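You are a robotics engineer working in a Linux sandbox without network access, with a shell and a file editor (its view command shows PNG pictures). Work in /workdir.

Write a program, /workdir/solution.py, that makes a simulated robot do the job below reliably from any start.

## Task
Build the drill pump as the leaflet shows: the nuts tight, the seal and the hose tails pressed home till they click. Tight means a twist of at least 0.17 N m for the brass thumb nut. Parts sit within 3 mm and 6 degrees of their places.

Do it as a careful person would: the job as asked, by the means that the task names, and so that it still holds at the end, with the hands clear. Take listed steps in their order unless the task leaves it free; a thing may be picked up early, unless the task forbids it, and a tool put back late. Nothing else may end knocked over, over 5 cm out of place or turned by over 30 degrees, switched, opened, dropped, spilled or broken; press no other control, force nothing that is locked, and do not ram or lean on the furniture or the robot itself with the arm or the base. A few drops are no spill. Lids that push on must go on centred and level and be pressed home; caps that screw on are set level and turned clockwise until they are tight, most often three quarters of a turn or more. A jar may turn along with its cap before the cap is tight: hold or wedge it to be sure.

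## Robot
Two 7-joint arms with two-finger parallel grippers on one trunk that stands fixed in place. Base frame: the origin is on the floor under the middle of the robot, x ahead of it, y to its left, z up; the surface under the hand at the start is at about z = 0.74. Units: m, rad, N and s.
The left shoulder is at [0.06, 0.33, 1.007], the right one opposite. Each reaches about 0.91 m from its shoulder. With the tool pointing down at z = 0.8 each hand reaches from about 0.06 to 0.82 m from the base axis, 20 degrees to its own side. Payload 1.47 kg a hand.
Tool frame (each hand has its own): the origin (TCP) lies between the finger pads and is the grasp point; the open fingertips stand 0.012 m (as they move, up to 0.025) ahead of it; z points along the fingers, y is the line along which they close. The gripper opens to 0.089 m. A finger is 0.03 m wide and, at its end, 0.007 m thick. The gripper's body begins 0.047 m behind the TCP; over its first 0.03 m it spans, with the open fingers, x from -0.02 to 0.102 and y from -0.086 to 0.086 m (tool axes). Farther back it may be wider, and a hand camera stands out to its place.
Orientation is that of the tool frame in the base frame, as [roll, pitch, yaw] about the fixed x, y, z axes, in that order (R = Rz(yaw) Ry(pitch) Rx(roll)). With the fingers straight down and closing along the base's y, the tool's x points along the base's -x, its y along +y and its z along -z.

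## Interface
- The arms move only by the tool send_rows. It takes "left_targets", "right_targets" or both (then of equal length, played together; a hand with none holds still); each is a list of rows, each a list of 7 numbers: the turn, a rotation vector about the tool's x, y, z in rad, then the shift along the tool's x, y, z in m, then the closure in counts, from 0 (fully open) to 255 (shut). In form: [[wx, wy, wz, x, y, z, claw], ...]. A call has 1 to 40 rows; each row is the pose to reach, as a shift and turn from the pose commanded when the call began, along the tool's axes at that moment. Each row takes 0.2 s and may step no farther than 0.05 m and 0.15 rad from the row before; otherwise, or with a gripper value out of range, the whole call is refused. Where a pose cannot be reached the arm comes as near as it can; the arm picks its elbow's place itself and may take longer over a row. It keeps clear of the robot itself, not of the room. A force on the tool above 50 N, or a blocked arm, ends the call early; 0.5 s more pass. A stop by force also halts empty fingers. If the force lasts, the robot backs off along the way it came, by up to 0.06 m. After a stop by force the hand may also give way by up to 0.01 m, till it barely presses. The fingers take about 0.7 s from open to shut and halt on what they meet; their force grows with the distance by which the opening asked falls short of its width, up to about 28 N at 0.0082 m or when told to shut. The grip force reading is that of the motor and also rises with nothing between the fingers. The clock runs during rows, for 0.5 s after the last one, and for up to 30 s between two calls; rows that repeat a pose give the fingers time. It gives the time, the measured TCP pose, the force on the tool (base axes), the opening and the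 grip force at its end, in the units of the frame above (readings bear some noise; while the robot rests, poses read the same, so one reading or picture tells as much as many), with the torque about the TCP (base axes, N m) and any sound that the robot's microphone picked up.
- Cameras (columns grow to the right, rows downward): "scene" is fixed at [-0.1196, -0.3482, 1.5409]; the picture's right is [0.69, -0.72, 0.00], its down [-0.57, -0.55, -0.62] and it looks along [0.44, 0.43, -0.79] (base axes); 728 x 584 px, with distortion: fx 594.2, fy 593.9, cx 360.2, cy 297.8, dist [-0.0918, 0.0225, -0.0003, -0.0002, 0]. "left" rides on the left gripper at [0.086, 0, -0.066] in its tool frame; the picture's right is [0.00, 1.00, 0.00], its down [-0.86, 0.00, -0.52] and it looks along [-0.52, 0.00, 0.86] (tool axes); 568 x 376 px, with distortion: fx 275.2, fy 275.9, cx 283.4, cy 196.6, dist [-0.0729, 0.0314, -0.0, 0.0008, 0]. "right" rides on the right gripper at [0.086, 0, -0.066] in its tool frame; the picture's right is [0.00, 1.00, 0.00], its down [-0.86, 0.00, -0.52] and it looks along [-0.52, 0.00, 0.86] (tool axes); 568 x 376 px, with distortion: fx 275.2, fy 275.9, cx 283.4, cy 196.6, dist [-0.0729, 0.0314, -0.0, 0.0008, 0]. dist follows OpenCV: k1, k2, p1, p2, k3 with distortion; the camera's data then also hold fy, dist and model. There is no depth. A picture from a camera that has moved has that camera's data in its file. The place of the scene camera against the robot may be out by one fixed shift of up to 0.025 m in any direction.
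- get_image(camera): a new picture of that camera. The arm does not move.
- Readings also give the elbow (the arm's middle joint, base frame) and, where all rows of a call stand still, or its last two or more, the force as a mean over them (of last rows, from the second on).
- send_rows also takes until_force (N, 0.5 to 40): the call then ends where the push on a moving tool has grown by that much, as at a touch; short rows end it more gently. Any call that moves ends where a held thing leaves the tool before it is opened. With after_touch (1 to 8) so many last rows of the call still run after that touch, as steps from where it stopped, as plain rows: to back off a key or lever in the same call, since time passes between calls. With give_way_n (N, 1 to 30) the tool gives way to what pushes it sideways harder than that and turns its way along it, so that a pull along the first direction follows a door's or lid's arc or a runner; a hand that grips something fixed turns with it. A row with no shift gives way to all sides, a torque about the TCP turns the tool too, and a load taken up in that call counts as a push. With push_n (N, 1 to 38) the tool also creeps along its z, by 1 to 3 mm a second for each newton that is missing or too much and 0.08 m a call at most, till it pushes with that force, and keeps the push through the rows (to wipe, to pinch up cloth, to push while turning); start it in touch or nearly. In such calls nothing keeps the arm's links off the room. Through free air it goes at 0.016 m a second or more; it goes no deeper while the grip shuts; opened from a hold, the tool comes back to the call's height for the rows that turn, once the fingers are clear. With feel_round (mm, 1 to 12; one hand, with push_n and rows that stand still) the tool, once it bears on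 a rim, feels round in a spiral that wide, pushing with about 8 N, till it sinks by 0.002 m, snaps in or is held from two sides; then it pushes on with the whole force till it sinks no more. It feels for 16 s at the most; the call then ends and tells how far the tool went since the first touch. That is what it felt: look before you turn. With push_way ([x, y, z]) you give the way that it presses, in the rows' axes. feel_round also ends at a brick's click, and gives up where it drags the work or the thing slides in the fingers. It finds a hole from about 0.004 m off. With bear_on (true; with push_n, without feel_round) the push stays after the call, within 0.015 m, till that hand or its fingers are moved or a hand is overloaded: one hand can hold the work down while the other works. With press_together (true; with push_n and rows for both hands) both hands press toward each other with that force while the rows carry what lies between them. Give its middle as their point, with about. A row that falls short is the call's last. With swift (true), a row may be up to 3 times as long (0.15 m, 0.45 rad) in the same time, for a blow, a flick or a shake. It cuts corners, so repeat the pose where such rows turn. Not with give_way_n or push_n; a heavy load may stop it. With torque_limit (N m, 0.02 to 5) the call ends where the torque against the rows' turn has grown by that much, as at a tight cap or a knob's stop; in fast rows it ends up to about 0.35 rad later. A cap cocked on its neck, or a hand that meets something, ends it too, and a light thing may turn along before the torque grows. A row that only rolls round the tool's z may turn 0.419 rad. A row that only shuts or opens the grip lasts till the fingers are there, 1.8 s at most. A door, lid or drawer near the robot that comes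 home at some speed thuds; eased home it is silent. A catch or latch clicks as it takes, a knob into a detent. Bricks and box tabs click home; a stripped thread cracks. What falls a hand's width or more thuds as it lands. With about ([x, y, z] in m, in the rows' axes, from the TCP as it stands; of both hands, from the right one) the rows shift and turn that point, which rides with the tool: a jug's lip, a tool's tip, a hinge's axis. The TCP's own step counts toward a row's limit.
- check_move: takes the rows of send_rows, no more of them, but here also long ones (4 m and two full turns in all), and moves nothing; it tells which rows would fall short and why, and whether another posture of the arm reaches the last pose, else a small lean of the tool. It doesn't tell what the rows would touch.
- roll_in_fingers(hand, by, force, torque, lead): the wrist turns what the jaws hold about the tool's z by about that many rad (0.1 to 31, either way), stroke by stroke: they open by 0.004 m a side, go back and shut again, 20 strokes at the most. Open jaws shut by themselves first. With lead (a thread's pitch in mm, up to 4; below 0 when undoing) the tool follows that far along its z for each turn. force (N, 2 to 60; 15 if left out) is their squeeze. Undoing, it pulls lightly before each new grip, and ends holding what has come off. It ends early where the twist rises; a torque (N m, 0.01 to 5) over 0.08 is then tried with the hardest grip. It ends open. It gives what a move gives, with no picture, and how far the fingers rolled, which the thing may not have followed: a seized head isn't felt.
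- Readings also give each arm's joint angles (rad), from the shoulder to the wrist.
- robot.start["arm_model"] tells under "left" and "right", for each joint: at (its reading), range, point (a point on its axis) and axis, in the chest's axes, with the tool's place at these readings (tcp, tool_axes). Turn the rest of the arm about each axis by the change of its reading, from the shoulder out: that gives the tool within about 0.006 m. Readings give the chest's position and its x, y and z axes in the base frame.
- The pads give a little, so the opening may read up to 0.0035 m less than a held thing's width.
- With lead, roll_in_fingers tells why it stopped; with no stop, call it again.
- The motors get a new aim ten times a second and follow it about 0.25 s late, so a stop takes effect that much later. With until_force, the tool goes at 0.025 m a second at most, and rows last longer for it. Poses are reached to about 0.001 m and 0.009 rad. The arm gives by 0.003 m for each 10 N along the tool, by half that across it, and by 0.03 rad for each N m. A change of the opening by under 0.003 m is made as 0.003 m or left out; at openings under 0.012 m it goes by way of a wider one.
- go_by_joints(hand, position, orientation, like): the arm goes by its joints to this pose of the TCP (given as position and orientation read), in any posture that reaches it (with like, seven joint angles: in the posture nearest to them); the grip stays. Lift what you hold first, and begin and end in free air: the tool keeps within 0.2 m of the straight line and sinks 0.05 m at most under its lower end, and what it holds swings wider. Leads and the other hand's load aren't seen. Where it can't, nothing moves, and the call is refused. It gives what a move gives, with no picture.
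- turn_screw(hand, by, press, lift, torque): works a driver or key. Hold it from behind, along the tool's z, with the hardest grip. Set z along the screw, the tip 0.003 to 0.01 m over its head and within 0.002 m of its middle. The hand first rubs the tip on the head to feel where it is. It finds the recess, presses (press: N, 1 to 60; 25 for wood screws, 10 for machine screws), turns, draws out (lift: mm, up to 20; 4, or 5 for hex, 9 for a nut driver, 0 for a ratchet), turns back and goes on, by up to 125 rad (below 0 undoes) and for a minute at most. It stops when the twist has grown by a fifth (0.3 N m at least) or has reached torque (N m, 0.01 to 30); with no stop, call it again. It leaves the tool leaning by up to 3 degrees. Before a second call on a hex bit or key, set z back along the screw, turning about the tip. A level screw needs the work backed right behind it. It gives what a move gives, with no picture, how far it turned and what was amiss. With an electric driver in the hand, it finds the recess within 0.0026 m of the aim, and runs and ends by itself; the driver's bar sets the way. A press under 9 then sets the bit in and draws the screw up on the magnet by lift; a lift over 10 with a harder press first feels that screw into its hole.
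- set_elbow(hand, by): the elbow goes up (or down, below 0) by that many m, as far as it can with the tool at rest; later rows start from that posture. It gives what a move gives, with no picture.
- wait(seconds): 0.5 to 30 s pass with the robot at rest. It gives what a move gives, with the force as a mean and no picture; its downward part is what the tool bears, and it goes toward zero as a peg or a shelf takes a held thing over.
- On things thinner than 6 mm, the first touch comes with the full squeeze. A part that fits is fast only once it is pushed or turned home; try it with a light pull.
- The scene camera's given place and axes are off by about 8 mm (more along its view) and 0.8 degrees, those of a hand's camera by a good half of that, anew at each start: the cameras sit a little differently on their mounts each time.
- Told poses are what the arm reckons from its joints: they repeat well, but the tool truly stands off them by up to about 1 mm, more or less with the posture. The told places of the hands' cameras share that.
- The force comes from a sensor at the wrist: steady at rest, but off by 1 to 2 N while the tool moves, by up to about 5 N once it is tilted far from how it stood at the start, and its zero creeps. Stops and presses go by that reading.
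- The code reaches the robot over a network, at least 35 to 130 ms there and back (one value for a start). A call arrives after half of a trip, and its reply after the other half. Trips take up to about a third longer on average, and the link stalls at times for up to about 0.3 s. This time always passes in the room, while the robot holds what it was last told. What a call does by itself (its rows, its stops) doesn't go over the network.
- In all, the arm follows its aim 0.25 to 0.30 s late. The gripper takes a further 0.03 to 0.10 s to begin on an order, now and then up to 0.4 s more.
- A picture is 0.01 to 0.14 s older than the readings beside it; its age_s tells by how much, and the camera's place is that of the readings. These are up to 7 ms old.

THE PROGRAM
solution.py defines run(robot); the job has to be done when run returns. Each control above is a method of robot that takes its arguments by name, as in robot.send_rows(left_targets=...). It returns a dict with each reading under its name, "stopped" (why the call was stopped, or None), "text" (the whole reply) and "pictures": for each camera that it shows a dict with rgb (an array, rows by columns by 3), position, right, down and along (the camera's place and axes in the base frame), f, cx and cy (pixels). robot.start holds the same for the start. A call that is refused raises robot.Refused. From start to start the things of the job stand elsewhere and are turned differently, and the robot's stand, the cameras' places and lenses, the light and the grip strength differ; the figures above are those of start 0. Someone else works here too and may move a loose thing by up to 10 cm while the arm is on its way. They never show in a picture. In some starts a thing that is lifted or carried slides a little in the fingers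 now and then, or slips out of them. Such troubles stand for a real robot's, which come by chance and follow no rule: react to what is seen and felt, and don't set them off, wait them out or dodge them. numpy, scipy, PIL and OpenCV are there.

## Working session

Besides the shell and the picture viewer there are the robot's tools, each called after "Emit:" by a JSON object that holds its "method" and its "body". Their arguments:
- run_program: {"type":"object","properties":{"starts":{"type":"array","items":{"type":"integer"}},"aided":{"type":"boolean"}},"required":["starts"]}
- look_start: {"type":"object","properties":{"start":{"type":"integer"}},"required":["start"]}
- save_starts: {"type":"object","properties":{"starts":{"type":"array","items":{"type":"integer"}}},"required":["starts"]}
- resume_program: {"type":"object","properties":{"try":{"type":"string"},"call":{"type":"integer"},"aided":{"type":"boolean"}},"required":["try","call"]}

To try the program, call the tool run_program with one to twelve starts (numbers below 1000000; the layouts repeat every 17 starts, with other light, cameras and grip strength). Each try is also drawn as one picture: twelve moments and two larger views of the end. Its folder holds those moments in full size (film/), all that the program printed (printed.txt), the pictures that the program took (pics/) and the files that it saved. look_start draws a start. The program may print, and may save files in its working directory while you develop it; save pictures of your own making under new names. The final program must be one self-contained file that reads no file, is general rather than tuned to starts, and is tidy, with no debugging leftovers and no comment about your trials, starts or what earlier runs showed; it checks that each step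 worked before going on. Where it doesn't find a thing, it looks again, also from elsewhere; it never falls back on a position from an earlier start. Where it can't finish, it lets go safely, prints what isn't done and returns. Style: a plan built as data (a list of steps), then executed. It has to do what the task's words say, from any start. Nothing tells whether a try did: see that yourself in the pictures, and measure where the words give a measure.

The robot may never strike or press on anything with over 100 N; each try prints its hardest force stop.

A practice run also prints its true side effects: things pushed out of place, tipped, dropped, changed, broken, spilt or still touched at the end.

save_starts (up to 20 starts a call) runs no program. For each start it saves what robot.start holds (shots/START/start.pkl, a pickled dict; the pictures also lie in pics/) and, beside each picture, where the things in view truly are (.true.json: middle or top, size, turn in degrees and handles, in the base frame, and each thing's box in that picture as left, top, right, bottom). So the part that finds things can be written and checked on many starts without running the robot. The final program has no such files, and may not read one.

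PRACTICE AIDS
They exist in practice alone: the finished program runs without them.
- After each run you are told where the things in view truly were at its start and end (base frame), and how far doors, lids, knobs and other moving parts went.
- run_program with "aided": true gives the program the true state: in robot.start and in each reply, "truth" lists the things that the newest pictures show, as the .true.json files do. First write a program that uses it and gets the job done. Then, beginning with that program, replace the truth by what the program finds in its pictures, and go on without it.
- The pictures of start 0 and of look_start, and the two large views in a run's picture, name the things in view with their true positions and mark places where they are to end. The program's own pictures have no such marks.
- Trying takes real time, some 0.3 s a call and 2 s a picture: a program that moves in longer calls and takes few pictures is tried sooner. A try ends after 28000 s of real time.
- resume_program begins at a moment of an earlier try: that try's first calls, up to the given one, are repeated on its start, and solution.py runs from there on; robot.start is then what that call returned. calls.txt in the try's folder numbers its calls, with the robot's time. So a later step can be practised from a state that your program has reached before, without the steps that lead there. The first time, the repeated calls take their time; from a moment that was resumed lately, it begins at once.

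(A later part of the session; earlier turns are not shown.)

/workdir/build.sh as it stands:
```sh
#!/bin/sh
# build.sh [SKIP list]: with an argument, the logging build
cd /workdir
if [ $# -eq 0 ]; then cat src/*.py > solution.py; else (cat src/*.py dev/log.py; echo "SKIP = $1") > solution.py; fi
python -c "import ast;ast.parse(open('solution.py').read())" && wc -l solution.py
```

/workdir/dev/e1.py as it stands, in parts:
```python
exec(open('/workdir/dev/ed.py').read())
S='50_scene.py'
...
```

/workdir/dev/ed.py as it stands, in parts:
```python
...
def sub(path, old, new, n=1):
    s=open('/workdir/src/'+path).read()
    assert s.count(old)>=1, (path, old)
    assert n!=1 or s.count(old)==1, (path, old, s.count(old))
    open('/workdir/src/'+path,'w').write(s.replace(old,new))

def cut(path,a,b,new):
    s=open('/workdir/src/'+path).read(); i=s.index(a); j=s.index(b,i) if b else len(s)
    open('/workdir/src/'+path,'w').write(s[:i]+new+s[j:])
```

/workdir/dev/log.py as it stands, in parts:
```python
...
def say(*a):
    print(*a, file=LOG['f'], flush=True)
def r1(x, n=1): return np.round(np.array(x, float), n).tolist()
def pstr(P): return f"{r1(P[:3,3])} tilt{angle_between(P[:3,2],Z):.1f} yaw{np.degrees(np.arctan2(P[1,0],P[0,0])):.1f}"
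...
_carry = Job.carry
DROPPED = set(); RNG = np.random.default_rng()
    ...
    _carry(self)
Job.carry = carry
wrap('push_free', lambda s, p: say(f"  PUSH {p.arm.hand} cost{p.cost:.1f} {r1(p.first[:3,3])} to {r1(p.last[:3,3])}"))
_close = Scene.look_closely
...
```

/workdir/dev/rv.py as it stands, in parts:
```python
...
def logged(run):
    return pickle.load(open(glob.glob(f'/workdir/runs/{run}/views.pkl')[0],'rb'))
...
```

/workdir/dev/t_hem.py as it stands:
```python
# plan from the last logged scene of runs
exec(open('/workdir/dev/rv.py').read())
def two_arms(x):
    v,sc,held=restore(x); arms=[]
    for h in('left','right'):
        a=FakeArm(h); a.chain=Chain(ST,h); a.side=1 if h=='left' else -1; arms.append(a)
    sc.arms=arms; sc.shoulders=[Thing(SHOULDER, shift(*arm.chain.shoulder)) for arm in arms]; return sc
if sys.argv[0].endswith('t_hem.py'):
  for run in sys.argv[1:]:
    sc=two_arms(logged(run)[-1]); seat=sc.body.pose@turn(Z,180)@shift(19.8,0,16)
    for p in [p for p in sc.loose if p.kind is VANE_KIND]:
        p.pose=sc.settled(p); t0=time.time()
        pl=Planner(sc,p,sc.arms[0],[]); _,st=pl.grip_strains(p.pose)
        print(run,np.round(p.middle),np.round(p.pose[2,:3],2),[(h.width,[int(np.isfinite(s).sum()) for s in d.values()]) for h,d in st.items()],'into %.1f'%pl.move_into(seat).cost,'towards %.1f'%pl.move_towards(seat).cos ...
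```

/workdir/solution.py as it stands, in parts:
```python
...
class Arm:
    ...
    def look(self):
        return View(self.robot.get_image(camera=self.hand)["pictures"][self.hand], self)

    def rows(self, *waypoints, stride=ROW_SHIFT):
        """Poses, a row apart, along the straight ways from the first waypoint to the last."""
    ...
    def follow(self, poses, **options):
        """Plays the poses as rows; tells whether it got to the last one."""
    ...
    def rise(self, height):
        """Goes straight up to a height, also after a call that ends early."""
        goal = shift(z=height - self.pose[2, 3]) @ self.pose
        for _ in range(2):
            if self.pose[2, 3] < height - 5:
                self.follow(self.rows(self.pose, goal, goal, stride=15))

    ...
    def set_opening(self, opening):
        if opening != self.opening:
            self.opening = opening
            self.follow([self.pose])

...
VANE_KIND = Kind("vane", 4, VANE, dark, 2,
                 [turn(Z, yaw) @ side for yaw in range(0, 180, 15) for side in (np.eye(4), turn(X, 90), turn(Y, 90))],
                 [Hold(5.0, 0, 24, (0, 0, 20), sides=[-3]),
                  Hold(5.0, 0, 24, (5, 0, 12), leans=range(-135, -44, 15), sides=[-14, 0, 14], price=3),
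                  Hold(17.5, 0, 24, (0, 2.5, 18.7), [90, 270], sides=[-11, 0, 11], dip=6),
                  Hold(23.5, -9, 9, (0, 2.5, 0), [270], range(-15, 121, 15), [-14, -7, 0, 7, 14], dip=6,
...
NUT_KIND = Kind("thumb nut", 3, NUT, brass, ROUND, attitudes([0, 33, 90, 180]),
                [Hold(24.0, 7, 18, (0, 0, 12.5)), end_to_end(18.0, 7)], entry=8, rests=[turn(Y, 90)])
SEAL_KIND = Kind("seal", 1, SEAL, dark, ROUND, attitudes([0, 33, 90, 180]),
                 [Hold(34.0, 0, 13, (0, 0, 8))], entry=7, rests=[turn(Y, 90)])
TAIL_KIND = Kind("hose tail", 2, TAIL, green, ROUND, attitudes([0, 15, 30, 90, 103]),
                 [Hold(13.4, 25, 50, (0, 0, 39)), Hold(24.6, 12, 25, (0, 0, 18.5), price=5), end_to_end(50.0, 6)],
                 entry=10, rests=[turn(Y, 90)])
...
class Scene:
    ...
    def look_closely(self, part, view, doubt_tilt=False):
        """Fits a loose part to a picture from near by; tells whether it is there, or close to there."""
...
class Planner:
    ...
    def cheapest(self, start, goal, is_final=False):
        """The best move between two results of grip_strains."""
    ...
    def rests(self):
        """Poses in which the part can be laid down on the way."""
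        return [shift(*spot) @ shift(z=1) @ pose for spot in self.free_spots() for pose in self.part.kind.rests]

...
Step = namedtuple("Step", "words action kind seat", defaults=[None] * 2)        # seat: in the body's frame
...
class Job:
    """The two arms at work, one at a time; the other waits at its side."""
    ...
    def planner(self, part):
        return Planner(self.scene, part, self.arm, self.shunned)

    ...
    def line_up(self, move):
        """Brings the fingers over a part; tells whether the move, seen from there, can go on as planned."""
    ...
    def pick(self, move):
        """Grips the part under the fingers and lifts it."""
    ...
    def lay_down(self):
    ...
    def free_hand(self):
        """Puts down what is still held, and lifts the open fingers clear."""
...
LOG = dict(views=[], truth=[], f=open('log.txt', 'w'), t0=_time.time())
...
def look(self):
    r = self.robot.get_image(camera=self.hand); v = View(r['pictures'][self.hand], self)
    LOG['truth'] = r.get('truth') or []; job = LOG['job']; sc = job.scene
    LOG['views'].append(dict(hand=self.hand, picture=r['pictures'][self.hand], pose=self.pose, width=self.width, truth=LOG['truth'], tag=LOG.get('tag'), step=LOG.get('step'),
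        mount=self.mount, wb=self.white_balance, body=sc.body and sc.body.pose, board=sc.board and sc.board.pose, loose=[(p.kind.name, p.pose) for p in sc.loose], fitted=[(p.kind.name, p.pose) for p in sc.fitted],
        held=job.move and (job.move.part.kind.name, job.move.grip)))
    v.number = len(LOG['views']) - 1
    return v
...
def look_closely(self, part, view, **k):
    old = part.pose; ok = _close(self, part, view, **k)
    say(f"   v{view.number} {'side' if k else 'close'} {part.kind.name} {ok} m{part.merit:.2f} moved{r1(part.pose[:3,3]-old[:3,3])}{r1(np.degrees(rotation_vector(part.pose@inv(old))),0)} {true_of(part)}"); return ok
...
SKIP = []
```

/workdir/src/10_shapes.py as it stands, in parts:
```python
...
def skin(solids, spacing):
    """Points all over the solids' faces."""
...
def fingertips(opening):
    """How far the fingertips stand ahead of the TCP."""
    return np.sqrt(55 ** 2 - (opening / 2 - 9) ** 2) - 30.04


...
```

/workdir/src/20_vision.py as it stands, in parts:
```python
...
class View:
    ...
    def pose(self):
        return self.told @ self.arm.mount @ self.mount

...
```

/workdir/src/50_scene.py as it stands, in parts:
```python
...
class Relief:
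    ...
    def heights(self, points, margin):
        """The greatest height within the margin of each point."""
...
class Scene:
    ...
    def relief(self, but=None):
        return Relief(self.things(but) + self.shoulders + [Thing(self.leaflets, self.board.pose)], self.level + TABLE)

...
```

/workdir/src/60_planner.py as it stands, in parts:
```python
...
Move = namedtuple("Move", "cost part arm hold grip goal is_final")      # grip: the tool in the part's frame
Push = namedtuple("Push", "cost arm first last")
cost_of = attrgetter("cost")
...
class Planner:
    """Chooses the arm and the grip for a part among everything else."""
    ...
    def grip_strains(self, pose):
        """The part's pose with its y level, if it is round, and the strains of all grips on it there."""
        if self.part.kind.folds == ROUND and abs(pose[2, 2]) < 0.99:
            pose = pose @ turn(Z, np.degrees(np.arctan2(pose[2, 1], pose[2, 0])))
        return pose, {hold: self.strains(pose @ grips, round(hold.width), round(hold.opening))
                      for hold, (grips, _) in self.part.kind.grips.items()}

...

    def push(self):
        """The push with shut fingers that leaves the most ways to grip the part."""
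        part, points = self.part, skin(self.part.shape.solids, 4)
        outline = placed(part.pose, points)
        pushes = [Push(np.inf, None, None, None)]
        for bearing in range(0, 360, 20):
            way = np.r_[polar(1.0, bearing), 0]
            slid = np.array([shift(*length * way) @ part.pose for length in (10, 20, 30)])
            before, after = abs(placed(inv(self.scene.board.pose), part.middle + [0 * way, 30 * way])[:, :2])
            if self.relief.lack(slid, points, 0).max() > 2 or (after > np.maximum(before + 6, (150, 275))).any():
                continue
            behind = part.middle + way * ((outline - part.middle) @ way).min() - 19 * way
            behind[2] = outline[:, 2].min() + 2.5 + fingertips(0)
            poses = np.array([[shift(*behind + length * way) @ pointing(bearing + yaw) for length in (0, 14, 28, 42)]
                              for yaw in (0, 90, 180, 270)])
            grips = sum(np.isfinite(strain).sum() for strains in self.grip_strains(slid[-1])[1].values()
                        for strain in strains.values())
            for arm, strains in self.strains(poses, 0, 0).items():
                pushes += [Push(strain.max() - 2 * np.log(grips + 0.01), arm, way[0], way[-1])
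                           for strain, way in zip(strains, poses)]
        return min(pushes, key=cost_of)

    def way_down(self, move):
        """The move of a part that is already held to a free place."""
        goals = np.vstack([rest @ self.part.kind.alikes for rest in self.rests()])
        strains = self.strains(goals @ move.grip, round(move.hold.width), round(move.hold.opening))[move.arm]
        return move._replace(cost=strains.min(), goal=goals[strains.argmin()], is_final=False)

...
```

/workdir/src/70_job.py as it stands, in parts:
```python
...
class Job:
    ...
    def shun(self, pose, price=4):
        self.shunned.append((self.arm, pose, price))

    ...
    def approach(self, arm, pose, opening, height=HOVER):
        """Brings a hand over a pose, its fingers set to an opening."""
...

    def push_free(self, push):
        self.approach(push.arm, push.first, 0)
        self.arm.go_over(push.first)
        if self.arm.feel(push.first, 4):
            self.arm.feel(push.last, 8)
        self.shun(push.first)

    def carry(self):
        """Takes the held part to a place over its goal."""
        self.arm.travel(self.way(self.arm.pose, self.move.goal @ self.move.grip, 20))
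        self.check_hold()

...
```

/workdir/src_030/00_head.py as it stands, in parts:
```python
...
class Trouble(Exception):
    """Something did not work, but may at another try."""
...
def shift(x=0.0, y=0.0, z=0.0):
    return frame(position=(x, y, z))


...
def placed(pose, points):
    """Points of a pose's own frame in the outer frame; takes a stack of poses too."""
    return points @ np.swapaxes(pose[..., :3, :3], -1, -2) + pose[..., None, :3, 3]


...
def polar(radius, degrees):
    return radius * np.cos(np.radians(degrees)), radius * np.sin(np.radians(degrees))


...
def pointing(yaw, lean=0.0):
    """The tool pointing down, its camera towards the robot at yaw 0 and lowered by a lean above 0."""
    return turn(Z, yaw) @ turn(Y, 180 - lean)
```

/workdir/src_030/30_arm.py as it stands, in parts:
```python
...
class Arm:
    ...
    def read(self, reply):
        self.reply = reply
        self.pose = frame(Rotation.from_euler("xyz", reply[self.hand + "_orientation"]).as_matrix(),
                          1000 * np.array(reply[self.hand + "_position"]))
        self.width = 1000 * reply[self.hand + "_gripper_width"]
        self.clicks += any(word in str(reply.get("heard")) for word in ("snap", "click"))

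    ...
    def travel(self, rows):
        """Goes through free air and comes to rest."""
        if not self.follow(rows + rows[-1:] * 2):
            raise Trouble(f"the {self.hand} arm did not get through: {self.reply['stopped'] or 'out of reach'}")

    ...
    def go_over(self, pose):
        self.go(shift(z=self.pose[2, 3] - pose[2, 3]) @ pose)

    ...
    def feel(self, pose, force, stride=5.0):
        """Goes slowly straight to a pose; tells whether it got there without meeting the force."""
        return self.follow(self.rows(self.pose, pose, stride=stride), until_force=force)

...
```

```bash
cd /workdir; export OMP_NUM_THREADS=1; python - <<'EOF'
exec(open('/workdir/dev/ed.py').read())
sub('60_planner.py', 'Push = namedtuple("Push", "cost arm first last")', 'Push = namedtuple("Push", "cost arm start way")')
cut('60_planner.py', "    def push(self):", "    def way_down(self, move):", '''    def can_slide(self, way):
        """Whether the part can slide a way without running into anything or nearing the table's edge."""
        part = self.part
        slid = np.array([shift(*share * way) @ part.pose for share in np.linspace(0, 1, 4)])
        points = placed(slid, skin(part.shape.solids, 4))
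        buried = np.mean(self.relief.heights(points, 0) > points[..., 2] + 2, 1)
        before, after = abs(placed(inv(self.scene.board.pose), part.middle + [0 * way, way])[:, :2])
        return max(buried.max() - buried[0], buried[-1]) < 0.02 and (after < np.maximum(before + 6, (150, 275))).all()

    def push(self):
        """The push with shut fingers, from behind or on the part's top, that leaves the most ways to grip it."""
        part = self.part
        points = placed(part.pose, skin(part.shape.solids, 3))
        top = points[points[:, 2] > points[:, 2].max() - 1].mean(0)
        pushes = [Push(np.inf, None, None, None)]
        for bearing in range(0, 360, 20):
            way = np.r_[polar(1.0, bearing), 0]
            if not self.can_slide(30 * way):
                continue
            behind = part.middle + way * (((points - part.middle) @ way).min() - 19)
            behind[2] = max(points[:, 2].min(), self.relief.heights(behind, 15)) + 2.5
            grips = sum(np.isfinite(strain).sum() for strains in self.grip_strains(shift(*30 * way) @ part.pose)[1].values()
                        for strain in strains.values())
            for tip, length, price in ((behind, 42, 0), (top - 3 * Z, 32, 2)):
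                poses = np.array([[shift(*tip + share * length * way) @ pointing(bearing + yaw)
                                   @ shift(side, 0, -fingertips(0)) for share in np.linspace(0, 1, 4)]
                                  for yaw in range(0, 360, 45 if price else 90) for side in (0, -9, 9)])
                for arm, strains in self.strains(poses, 0, 0).items() if tip[2] < top[2] - 1 else ():
                    cost = strains.max(1) + price - 2 * np.log(grips + 0.01)
                    pushes.append(Push(cost.min(), arm, poses[cost.argmin(), 0], length * way))
        return min(pushes, key=cost_of)

''')
cut('70_job.py', "    def push_free(self, push):", "    def carry(self):", '''    def push_free(self, push):
        self.shun(push.start)
        self.approach(push.arm, push.start, 0)
        self.arm.go_over(push.start)
        self.arm.feel(push.start, 4)
        self.arm.feel(shift(*push.way) @ self.arm.pose, 10)

''')
s=open('/workdir/dev/log.py').read()
s=s.replace("{r1(p.first[:3,3])} to {r1(p.last[:3,3])}","{r1(p.start[:3,3])} by {r1(p.way)}")
open('/workdir/dev/log.py','w').write(s)
EOF
cat > /tmp/t50.py <<'EOF'
exec(open('/workdir/dev/t_hem.py').read())
sc=two_arms(logged('031_start50')[-1]); p=sc.loose[0]; t0=time.time(); print(p.middle,p.pose[:3,2])
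pl=Planner(sc,p,sc.arms[0],[]); u=pl.push(); print(u.cost,u.arm and u.arm.hand,u.arm and np.round(u.start[:3,3]),u.way,time.time()-t0)
EOF
python /tmp/t50.py; grep -n "t14[23]\|142[0-9]\.\|143[0-9]\." runs/031_start50/calls.txt | head -8; tail -3 runs/031_start50/calls.txt
```

```text
[631.41687081   1.50366228 767.99202469] [ 0.775354   -0.49445869 -0.39285719]
-3.827927484112475 left [621.  16. 805.] [16.         27.71281292  0.        ] 0.8348836898803711
534:534 1421.3 s send_rows
535:535 1426.0 s send_rows
536:536 1427.6 s send_rows
710 1944.7 s go_by_joints
711 1944.8 s get_image
712 1974.5 s go_by_joints
```

```bash
cd /workdir; ./build.sh "[]" >/dev/null; sed -i 's/for tip, length, price in ((behind, 42, 0), (top - 3 \* Z, 32, 2)):/for tip, length, price in ((top - 3 * Z, 32, 2),):/' solution.py; cat >> solution.py <<'EOF'
def test(job, step):
    sc = job.scene
    # lay a vane flat first
    v = [p for p in sc.loose if p.kind is VANE_KIND][0]; pl = job.planner(v); start = pl.grip_strains(v.pose)
    m = min((pl.cheapest(start, pl.grip_strains(shift(z=10) @ r)) for r in pl.rests() if abs(r[2, 1]) > 0.9), key=cost_of)
    if np.isfinite(m.cost) and job.line_up(m): job.pick(m); job.lay_down()
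    for kind in (VANE_KIND, TAIL_KIND, NUT_KIND, SEAL_KIND):
        for p in [p for p in sc.loose if p.kind is kind and (kind is not VANE_KIND or p is v)][:2]:
            try:
                job.approach(job.arm, shift(*p.middle) @ pointing(180), 30); job.scene.look_closely(p, job.arm.look())
                u = job.planner(p).push()
                if u.arm is None or not np.isfinite(u.cost): print(kind.name, 'no push'); continue
                old = p.middle; job.push_free(u); F = job.arm.reply[job.arm.hand + '_force']; stop = job.arm.reply['stopped']; job.arm.rise(job.arm.pose[2, 3] + 60); job.arm.set_opening(30); job.arm.look()
                T = [1000 * np.array(t['centre']) for t in LOG['truth'] if kind.name in t['name']]; c = min(T, key=lambda c: norm(c - old - u.way / 2))
                print(kind.name, 'axis', r1(p.pose[:3, 2]), 'way', r1(u.way, 0), 'went', r1(c - old, 0), F, bool(stop)); p.pose = shift(*(c - old)) @ p.pose
            except Trouble as x: print(kind.name, x); job.free_hand()
make_plan = lambda: [Step('find', Job.get_bearings), Step('test', test)]
EOF
```

```text
(no output)
```

Emit:
{"method": "run_program", "body": {"starts": [47,50,52], "aided": true}}

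```text
start 47: the program ran to its end; ended at 265 s after 131 calls; force stops 0; side effects: none; picture: runs/032_start47/film.png
truly, at the start (base frame, m): pump rotor middle [0.544, 0.237, 0.791], turned 136.0 degrees; pump vane middle [0.39, 0.32, 0.764], turned 0.0 degrees; pump vane middle [0.39, 0.275, 0.764], turned 0.0 degrees; pump vane middle [0.39, 0.23, 0.764], turned 0.0 degrees; pump vane middle [0.39, 0.185, 0.764], turned 0.0 degrees; pump gasket middle [0.577, -0.135, 0.763], turned -90.0 degrees; pump cover middle [0.658, 0.179, 0.763], turned 171.0 degrees; brass thumb nut middle [0.365, 0.121, 0.761], turned 143.0 degrees; brass thumb nut middle [0.396, -0.063, 0.761], turned 5.0 degrees; brass thumb nut middle [0.416, 0.035, 0.761], turned -60.0 degrees; shaft seal middle [0.328, 0.272, 0.758], turned 93.0 degrees; hose tail middle [0.358, 0.073, 0.764], turned 43.0 degrees; hose tail middle [0.491, -0.13, 0.764], turned 53.0 degrees; blue work t-shirt middle [0.549, 0.506, 0.79], its own corners (two of the hem, then the upper outer ends) [[0.506, 0.408, 0.746], [0.525, 0.44, 0.745], [0.589, 0.41, 0.774], [0.574, 0.41, 0.748]], the middle of its top edge [0.57, 0.565, 0.822], 12% lying open; grey laundry tub middle [0.555, 0.51, 0.782], turned -90.0 degrees; earplug box middle [0.475, -0.315, 0.791], turned -98.0 degrees
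truly, at the end (base frame, m): pump rotor middle [0.544, 0.237, 0.791], turned 136.0 degrees; pump vane middle [0.39, 0.32, 0.764], turned 0.0 degrees; pump vane middle [0.39, 0.275, 0.764], turned 0.0 degrees; pump vane middle [0.39, 0.23, 0.764], turned 0.0 degrees; pump vane middle [0.351, -0.115, 0.754], turned 91.0 degrees; pump gasket middle [0.577, -0.135, 0.763], turned -90.0 degrees; pump cover middle [0.658, 0.179, 0.763], turned 171.0 degrees; brass thumb nut middle [0.365, 0.121, 0.761], turned 143.0 degrees; brass thumb nut middle [0.396, -0.063, 0.761], turned 6.0 degrees; brass thumb nut middle [0.416, 0.035, 0.761], turned -60.0 degrees; shaft seal middle [0.33, 0.258, 0.758], turned 93.0 degrees; hose tail middle [0.362, 0.074, 0.764], turned 12.0 degrees; hose tail middle [0.499, -0.129, 0.764], turned 4.0 degrees; pump parts board middle [0.49, 0.07, 0.753], turned -90.0 degrees; pump body middle [0.526, 0.07, 0.784], turned -90.0 degrees; blue work t-shirt middle [0.549, 0.506, 0.79], its own corners (two of the hem, then the upper outer ends) [[0.506, 0.408, 0.746], [0.525, 0.44, 0.745], [0.589, 0.41, 0.774], [0.574, 0.41, 0.748]], the middle of its top edge [0.57, 0.565, 0.822], 12% lying open
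vane axis [-1.0, -0.0, 0.0] way [-16.0, 28.0, 0.0] went [-7.0, 9.0, -1.0] [0.3, 0.0, 0.0] False
hose tail axis [0.2, 1.0, -0.0] way [6.0, 32.0, 0.0] went [1.0, 2.0, -0.0] [-0.2, 0.0, 0.1] False
hose tail axis [0.5, 0.9, 0.0] way [-25.0, -21.0, 0.0] went [-2.0, 4.0, -0.0] [0.4, 0.0, 0.0] False
thumb nut axis [0.0, 0.0, 1.0] way [-16.0, -28.0, 0.0] went [-1.0, -0.0, -0.0] [0.3, -0.1, 0.1] False
thumb nut axis [0.0, -0.0, 1.0] way [-6.0, -32.0, 0.0] went [-1.0, -1.0, -0.0] [0.3, 0.0, 0.2] False
seal axis [0.0, 0.0, 1.0] way [6.0, -32.0, 0.0] went [1.0, -14.0, -1.0] [0.0, -0.1, -0.1] False
The pump is built.
real 232

start 50: the program ran to its end; ended at 198 s after 105 calls; force stops 0; side effects: none; picture: runs/032_start50/film.png
truly, at the start (base frame, m): pump rotor middle [0.431, 0.023, 0.791], turned -152.0 degrees; pump vane middle [0.44, 0.22, 0.764], turned 0.0 degrees; pump vane middle [0.44, 0.175, 0.764], turned 0.0 degrees; pump vane middle [0.44, 0.13, 0.764], turned 0.0 degrees; pump vane middle [0.44, 0.085, 0.764], turned 0.0 degrees; pump gasket middle [0.627, -0.235, 0.763], turned -90.0 degrees; pump cover middle [0.656, 0.178, 0.763], turned -136.0 degrees; brass thumb nut middle [0.694, -0.08, 0.761], turned -40.0 degrees; brass thumb nut middle [0.444, -0.053, 0.761], turned 85.0 degrees; brass thumb nut middle [0.381, -0.048, 0.761], turned 14.0 degrees; shaft seal middle [0.684, 0.062, 0.758], turned 117.0 degrees; hose tail middle [0.481, -0.16, 0.764], turned 47.0 degrees; hose tail middle [0.68, 0.001, 0.764], turned -28.0 degrees; pump body middle [0.576, -0.03, 0.784], turned -90.0 degrees; pump parts board middle [0.54, -0.03, 0.753], turned -90.0 degrees; earplug box middle [0.525, -0.415, 0.791], turned -98.0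 degrees
truly, at the end (base frame, m): pump rotor middle [0.431, 0.023, 0.791], turned -152.0 degrees; pump vane middle [0.44, 0.22, 0.764], turned 0.0 degrees; pump vane middle [0.44, 0.175, 0.764], turned 0.0 degrees; pump vane middle [0.44, 0.13, 0.764], turned 0.0 degrees; pump vane middle [0.414, -0.126, 0.754], turned -135.0 degrees; pump gasket middle [0.627, -0.235, 0.763], turned -90.0 degrees; pump cover middle [0.656, 0.178, 0.763], turned -136.0 degrees; brass thumb nut middle [0.693, -0.081, 0.761], turned -40.0 degrees; brass thumb nut middle [0.446, -0.063, 0.763], turned 70.0 degrees; brass thumb nut middle [0.381, -0.048, 0.761], turned 14.0 degrees; shaft seal middle [0.684, 0.062, 0.758], turned 117.0 degrees; hose tail middle [0.464, -0.144, 0.764], turned 158.0 degrees; hose tail middle [0.683, 0.003, 0.764], turned 19.0 degrees; pump body middle [0.576, -0.03, 0.784], turned -90.0 degrees; pump parts board middle [0.54, -0.03, 0.753], turned -90.0 degrees; drill pump leaflet middle [0.981, -0.043, 0.873], turned -90.0 degrees
vane axis [-0.7, 0.7, 0.0] way [16.0, -28.0, 0.0] went [5.0, -8.0, -1.0] [0.0, -0.1, 0.3] False
hose tail axis [0.9, -0.5, 0.0] way [6.0, -32.0, 0.0] went [1.0, -4.0, -0.0] [0.2, -0.2, 0.4] False
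hose tail axis [0.7, 0.7, -0.0] way [-32.0, 0.0, 0.0] went [-12.0, 12.0, -0.0] [0.2, 0.0, 0.3] False
thumb nut axis [0.0, 0.0, 1.0] way [6.0, -32.0, 0.0] went [2.0, -10.0, 2.0] [-0.1, -0.1, 0.3] False
thumb nut axis [0.0, 0.0, 1.0] way [-25.0, -21.0, 0.0] went [-1.0, -1.0, -0.0] [0.1, -0.3, 0.3] False
seal the right arm has no way to its goal
The pump is built.
real 175

start 52: the program ran to its end; ended at 213 s after 114 calls; force stops 0; side effects: none; picture: runs/032_start52/film.png
truly, at the start (base frame, m): pump rotor middle [0.302, 0.107, 0.779], turned 17.0 degrees; pump vane middle [0.39, 0.32, 0.764], turned 0.0 degrees; pump vane middle [0.39, 0.275, 0.764], turned 0.0 degrees; pump vane middle [0.39, 0.23, 0.764], turned 0.0 degrees; pump vane middle [0.39, 0.185, 0.764], turned 0.0 degrees; pump gasket middle [0.577, -0.135, 0.763], turned -90.0 degrees; pump cover middle [0.625, 0.253, 0.763], turned -88.0 degrees; brass thumb nut middle [0.406, -0.169, 0.761], turned -110.0 degrees; brass thumb nut middle [0.67, -0.054, 0.751], turned 92.0 degrees; brass thumb nut middle [0.31, -0.157, 0.751], turned 87.0 degrees; shaft seal middle [0.664, 0.147, 0.754], turned -168.0 degrees; hose tail middle [0.334, -0.13, 0.764], turned -76.0 degrees; hose tail middle [0.304, -0.085, 0.752], turned -144.0 degrees; pump body middle [0.526, 0.07, 0.784], turned -90.0 degrees; pump parts board middle [0.49, 0.07, 0.753], turned -90.0 degrees; earplug box middle [0.475, -0.315, 0.791], turned -98.0 degrees
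truly, at the end (base frame, m): pump rotor middle [0.302, 0.107, 0.779], turned 17.0 degrees; pump vane middle [0.39, 0.32, 0.764], turned 0.0 degrees; pump vane middle [0.39, 0.275, 0.764], turned 0.0 degrees; pump vane middle [0.39, 0.23, 0.764], turned 0.0 degrees; pump vane middle [0.366, -0.046, 0.754], turned -135.0 degrees; pump gasket middle [0.577, -0.135, 0.763], turned -90.0 degrees; pump cover middle [0.625, 0.253, 0.763], turned -88.0 degrees; brass thumb nut middle [0.406, -0.168, 0.761], turned -110.0 degrees; brass thumb nut middle [0.671, -0.054, 0.751], turned 92.0 degrees; brass thumb nut middle [0.31, -0.157, 0.751], turned 87.0 degrees; shaft seal middle [0.664, 0.147, 0.754], turned -168.0 degrees; hose tail middle [0.334, -0.131, 0.764], turned -76.0 degrees; hose tail middle [0.308, -0.08, 0.754], turned -145.0 degrees; chalk reel middle [0.595, -0.316, 0.794], turned -78.0 degrees; pump body middle [0.526, 0.07, 0.784], turned -90.0 degrees; drill pump leaflet middle [0.886, 0.053, 0.873], turned -98.0 degrees
vane axis [0.7, -0.7, -0.0] way [-30.0, 11.0, 0.0] went [-9.0, 4.0, -1.0] [0.2, -0.4, -0.1] False
hose tail axis [0.6, -0.8, -0.0] way [-6.0, 32.0, 0.0] went [4.0, 5.0, 1.0] [0.0, -0.2, -0.3] False
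hose tail axis [1.0, 0.2, -0.2] way [30.0, 11.0, 0.0] went [0.0, -0.0, -0.0] [0.2, -0.3, 0.1] False
thumb nut axis [0.0, -0.0, 1.0] way [-6.0, 32.0, 0.0] went [1.0, 1.0, -0.0] [0.3, -0.1, 0.1] False
thumb nut axis [1.0, 0.0, 0.0] way [6.0, -32.0, 0.0] went [1.0, -0.0, -1.0] [0.1, 0.0, 0.1] False
seal the right arm has no way to its goal
The pump is built.
real 174
```

```bash
cd /workdir; python - <<'EOF'
s=open('solution.py').read()
s=s.replace("        self.arm.feel(shift(*push.way) @ self.arm.pose, 10)\n","        self.arm.follow(self.arm.rows(self.arm.pose, self.arm.pose, self.arm.pose, shift(*push.way) @ self.arm.pose, stride=3), push_n=5)\n")
s=s.replace("            try:\n                job.approach(job.arm, shift(*p.middle) @ pointing(180), 30); job.scene.look_closely(p, job.arm.look())\n","            try:\n")
open('solution.py','w').write(s)
EOF
```

```text
(no output)
```

Emit:
{"method": "run_program", "body": {"starts": [47,52], "aided": true}}

```text
start 47: the program ran to its end; ended at 239 s after 106 calls; force stops 0; side effects: none; picture: runs/033_start47/film.png
truly, at the start (base frame, m): pump rotor middle [0.544, 0.237, 0.791], turned 136.0 degrees; pump vane middle [0.39, 0.32, 0.764], turned 0.0 degrees; pump vane middle [0.39, 0.275, 0.764], turned 0.0 degrees; pump vane middle [0.39, 0.23, 0.764], turned 0.0 degrees; pump vane middle [0.39, 0.185, 0.764], turned 0.0 degrees; pump gasket middle [0.577, -0.135, 0.763], turned -90.0 degrees; pump cover middle [0.658, 0.179, 0.763], turned 171.0 degrees; brass thumb nut middle [0.365, 0.121, 0.761], turned 143.0 degrees; brass thumb nut middle [0.396, -0.063, 0.761], turned 5.0 degrees; brass thumb nut middle [0.416, 0.035, 0.761], turned -60.0 degrees; shaft seal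 middle [0.328, 0.272, 0.758], turned 93.0 degrees; hose tail middle [0.358, 0.073, 0.764], turned 43.0 degrees; hose tail middle [0.491, -0.13, 0.764], turned 53.0 degrees; blue work t-shirt middle [0.549, 0.506, 0.79], its own corners (two of the hem, then the upper outer ends) [[0.506, 0.408, 0.746], [0.525, 0.44, 0.745], [0.589, 0.41, 0.774], [0.574, 0.41, 0.748]], the middle of its top edge [0.57, 0.565, 0.822], 12% lying open; grey laundry tub middle [0.555, 0.51, 0.782], turned -90.0 degrees; earplug box middle [0.475, -0.315, 0.791], turned -98.0 degrees
truly, at the end (base frame, m): pump rotor middle [0.544, 0.237, 0.791], turned 136.0 degrees; pump vane middle [0.39, 0.32, 0.764], turned 0.0 degrees; pump vane middle [0.39, 0.275, 0.764], turned 0.0 degrees; pump vane middle [0.39, 0.23, 0.764], turned 0.0 degrees; pump vane middle [0.34, -0.098, 0.754], turned 90.0 degrees; pump gasket middle [0.577, -0.135, 0.763], turned -90.0 degrees; pump cover middle [0.658, 0.179, 0.763], turned 171.0 degrees; brass thumb nut middle [0.365, 0.121, 0.761], turned 143.0 degrees; brass thumb nut middle [0.392, -0.092, 0.761], turned 6.0 degrees; brass thumb nut middle [0.394, 0.014, 0.761], turned -60.0 degrees; shaft seal middle [0.333, 0.241, 0.758], turned 93.0 degrees; hose tail middle [0.365, 0.071, 0.764], turned -12.0 degrees; hose tail middle [0.512, -0.131, 0.764], turned -2.0 degrees; pump parts board middle [0.49, 0.07, 0.753], turned -90.0 degrees; pump body middle [0.526, 0.07, 0.784], turned -90.0 degrees; blue work t-shirt middle [0.549, 0.506, 0.79], its own corners (two of the hem, then the upper outer ends) [[0.506, 0.408, 0.746], [0.525, 0.44, 0.745], [0.589, 0.41, 0.774], [0.574, 0.41, 0.748]], the middle of its top edge [0.57, 0.565, 0.822], 12% lying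 open
vane axis [-1.0, -0.0, -0.0] way [-16.0, 28.0, 0.0] went [-20.0, 27.0, -1.0] [1.1, -0.8, 4.3] False
hose tail axis [0.2, 1.0, 0.0] way [16.0, 28.0, 0.0] went [20.0, -1.0, -0.0] [0.0, -0.2, 0.2] False
hose tail axis [0.5, 0.9, -0.0] way [-16.0, -28.0, 0.0] went [7.0, -3.0, -0.0] [0.1, -0.1, 0.2] False
thumb nut axis [0.0, -0.0, 1.0] way [-25.0, -21.0, 0.0] went [-22.0, -22.0, -0.0] [0.3, 2.1, 6.0] False
thumb nut axis [0.0, -0.0, 1.0] way [-6.0, -32.0, 0.0] went [-4.0, -30.0, -0.0] [0.6, 3.0, 6.0] False
seal axis [0.0, -0.0, 1.0] way [6.0, -32.0, 0.0] went [4.0, -32.0, -1.0] [-0.3, 1.8, 4.5] False
The pump is built.
real 204

start 52: the program ran to its end; ended at 221 s after 108 calls; force stops 0; side effects: none; picture: runs/033_start52/film.png
truly, at the start (base frame, m): pump rotor middle [0.302, 0.107, 0.779], turned 17.0 degrees; pump vane middle [0.39, 0.32, 0.764], turned 0.0 degrees; pump vane middle [0.39, 0.275, 0.764], turned 0.0 degrees; pump vane middle [0.39, 0.23, 0.764], turned 0.0 degrees; pump vane middle [0.39, 0.185, 0.764], turned 0.0 degrees; pump gasket middle [0.577, -0.135, 0.763], turned -90.0 degrees; pump cover middle [0.625, 0.253, 0.763], turned -88.0 degrees; brass thumb nut middle [0.406, -0.169, 0.761], turned -110.0 degrees; brass thumb nut middle [0.67, -0.054, 0.751], turned 92.0 degrees; brass thumb nut middle [0.31, -0.157, 0.751], turned 87.0 degrees; shaft seal middle [0.664, 0.147, 0.754], turned -168.0 degrees; hose tail middle [0.334, -0.13, 0.764], turned -76.0 degrees; hose tail middle [0.304, -0.085, 0.752], turned -144.0 degrees; pump body middle [0.526, 0.07, 0.784], turned -90.0 degrees; pump parts board middle [0.49, 0.07, 0.753], turned -90.0 degrees; earplug box middle [0.475, -0.315, 0.791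], turned -98.0 degrees
truly, at the end (base frame, m): pump rotor middle [0.302, 0.107, 0.779], turned 17.0 degrees; pump vane middle [0.39, 0.32, 0.764], turned 0.0 degrees; pump vane middle [0.39, 0.275, 0.764], turned 0.0 degrees; pump vane middle [0.39, 0.23, 0.764], turned 0.0 degrees; pump vane middle [0.346, -0.04, 0.754], turned -135.0 degrees; pump gasket middle [0.577, -0.135, 0.763], turned -90.0 degrees; pump cover middle [0.625, 0.253, 0.763], turned -88.0 degrees; brass thumb nut middle [0.401, -0.138, 0.761], turned -110.0 degrees; brass thumb nut middle [0.673, -0.067, 0.751], turned 89.0 degrees; brass thumb nut middle [0.31, -0.157, 0.751], turned 87.0 degrees; shaft seal middle [0.675, 0.141, 0.746], turned -166.0 degrees; hose tail middle [0.311, -0.077, 0.754], turned -160.0 degrees; pump body middle [0.526, 0.07, 0.784], turned -90.0 degrees; pump parts board middle [0.49, 0.07, 0.753], turned -90.0 degrees; drill pump leaflet middle [0.886, 0.053, 0.873], turned -98.0 degrees; blue work t-shirt middle [0.549, 0.507, 0.79], its own corners (two of the hem, then the upper outer ends) [[0.506, 0.408, 0.746], [0.524, 0.44, 0.745], [0.589, 0.41, 0.774], [0.574, 0.41, 0.748]], the middle of its top edge [0.57, 0.566, 0.822], 12% lying open
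vane axis [0.7, -0.7, 0.0] way [-30.0, 11.0, 0.0] went [-29.0, 10.0, -1.0] [1.8, -1.1, 5.0] False
hose tail axis [0.6, -0.8, 0.0] way [-6.0, 32.0, 0.0] went [7.0, 7.0, 1.0] [0.0, -0.5, -0.3] False
hose tail axis [1.0, 0.2, -0.2] way [30.0, 11.0, 0.0] went [1.0, -1.0, -0.0] [0.1, 0.0, 0.6] False
thumb nut axis [0.0, 0.0, 1.0] way [-6.0, 32.0, 0.0] went [-4.0, 31.0, -0.0] [0.4, -1.5, 4.8] False
thumb nut axis [1.0, 0.0, 0.0] way [6.0, -32.0, 0.0] went [3.0, -13.0, -1.0] [0.2, 0.1, 0.1] False
seal axis [0.5, 0.0, 0.9] way [6.0, -32.0, 0.0] went [12.0, -6.0, -9.0] [0.2, -0.1, 0.4] False
The pump is built.
real 169
```

```bash
cd /workdir; python - <<'EOF'
exec(open('/workdir/dev/ed.py').read())
sub('60_planner.py', '"cost arm start way")', '"cost arm start way is_on_top")')
cut('60_planner.py', "    def push(self):", "    def way_down(self, move):", '''    def push(self):
        """The push with shut fingers, from behind or on the part's top, that leaves the most ways to grip it."""
        part = self.part
        points = placed(part.pose, skin(part.shape.solids, 3))
        top = points[points[:, 2] > points[:, 2].max() - 1].mean(0)
        pushes = [Push(np.inf, None, None, None, False)]
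        for bearing in range(0, 360, 20):
            way = np.r_[polar(1.0, bearing), 0]
            if not self.can_slide(30 * way):
                continue
            _, after = self.grip_strains(shift(*30 * way) @ part.pose)
            grips = sum(np.isfinite(strain).sum() for strains in after.values() for strain in strains.values())
            behind = part.middle + way * (((points - part.middle) @ way).min() - 19)
            behind[2] = min(max(points[:, 2].min(), self.relief.heights(behind, 15)) + 2.5, top[2] - 2)
            for is_on_top, tip, length in ((False, behind, 42), (True, top, 32)):
                poses = np.array([[shift(*tip + share * length * way) @ pointing(bearing + yaw)
                                   @ shift(side, 0, -fingertips(0)) for share in np.linspace(0, 1, 4)]
                                  for yaw in range(0, 360, 90) for side in (0, -9, 9)])
                for arm, strains in self.strains(poses, 0, 0).items():
                    costs = strains.max(1) + 3 * is_on_top - 2 * np.log(grips + 0.01)
                    pushes.append(Push(costs.min(), arm, poses[costs.argmin(), 0], length * way, is_on_top))
        return min(pushes, key=cost_of)

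''')
cut('70_job.py', "    def push_free(self, push):", "    def carry(self):", '''    def push_free(self, push):
        arm = push.arm
        self.approach(arm, push.start, 0)
        self.shun(push.start)
        arm.go_over(push.start)
        if push.is_on_top:
            arm.feel(shift(z=-3) @ push.start, 4)
            arm.follow([arm.pose] * 2 + arm.rows(arm.pose, shift(*push.way) @ arm.pose, stride=3), push_n=5)
        elif arm.feel(push.start, 4):
            arm.feel(shift(*push.way) @ arm.pose, 8)

''')
s=open('/workdir/dev/log.py').read()
s=s.replace("by {r1(p.way)}","by {r1(p.way)} top={p.is_on_top}")
# drop somewhere on the way, as the natural slips do
i=s.index("def carry(self):"); j=s.index("Job.carry = carry")
s=s[:i]+'''def carry(self):
    if any(w.startswith('DROP') and w[4:] in LOG['step'] for w in SKIP) and LOG['step'] not in DROPPED:
        DROPPED.add(LOG['step']); arm = self.arm
        rows = self.way(arm.pose, self.move.goal @ self.move.grip, 20)
        arm.travel(rows[:max(1, int(len(rows) * RNG.uniform(0, 1.15)))])
        arm.set_opening(self.move.hold.opening); arm.set_opening(0); say('   DROPPED at', pstr(arm.pose @ inv(self.move.grip))); raise Trouble('dropped on purpose')
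    _carry(self)
'''+s[j:]
open('/workdir/dev/log.py','w').write(s)
EOF
python /tmp/t50.py;  sed -i 's/^SEATS=/SEATS=/' dev/t_plan.py; ./build.sh "['DROPgasket','DROPcover','DROPnut 3','DROPnut 1','DROPseal','DROPtail','vane']"
```

```text
[631.41687081   1.50366228 767.99202469] [ 0.775354   -0.49445869 -0.39285719]
-2.801327710006464 left [628.  15. 808.] [16.         27.71281292  0.        ] 0.8073234558105469
1882 solution.py
```

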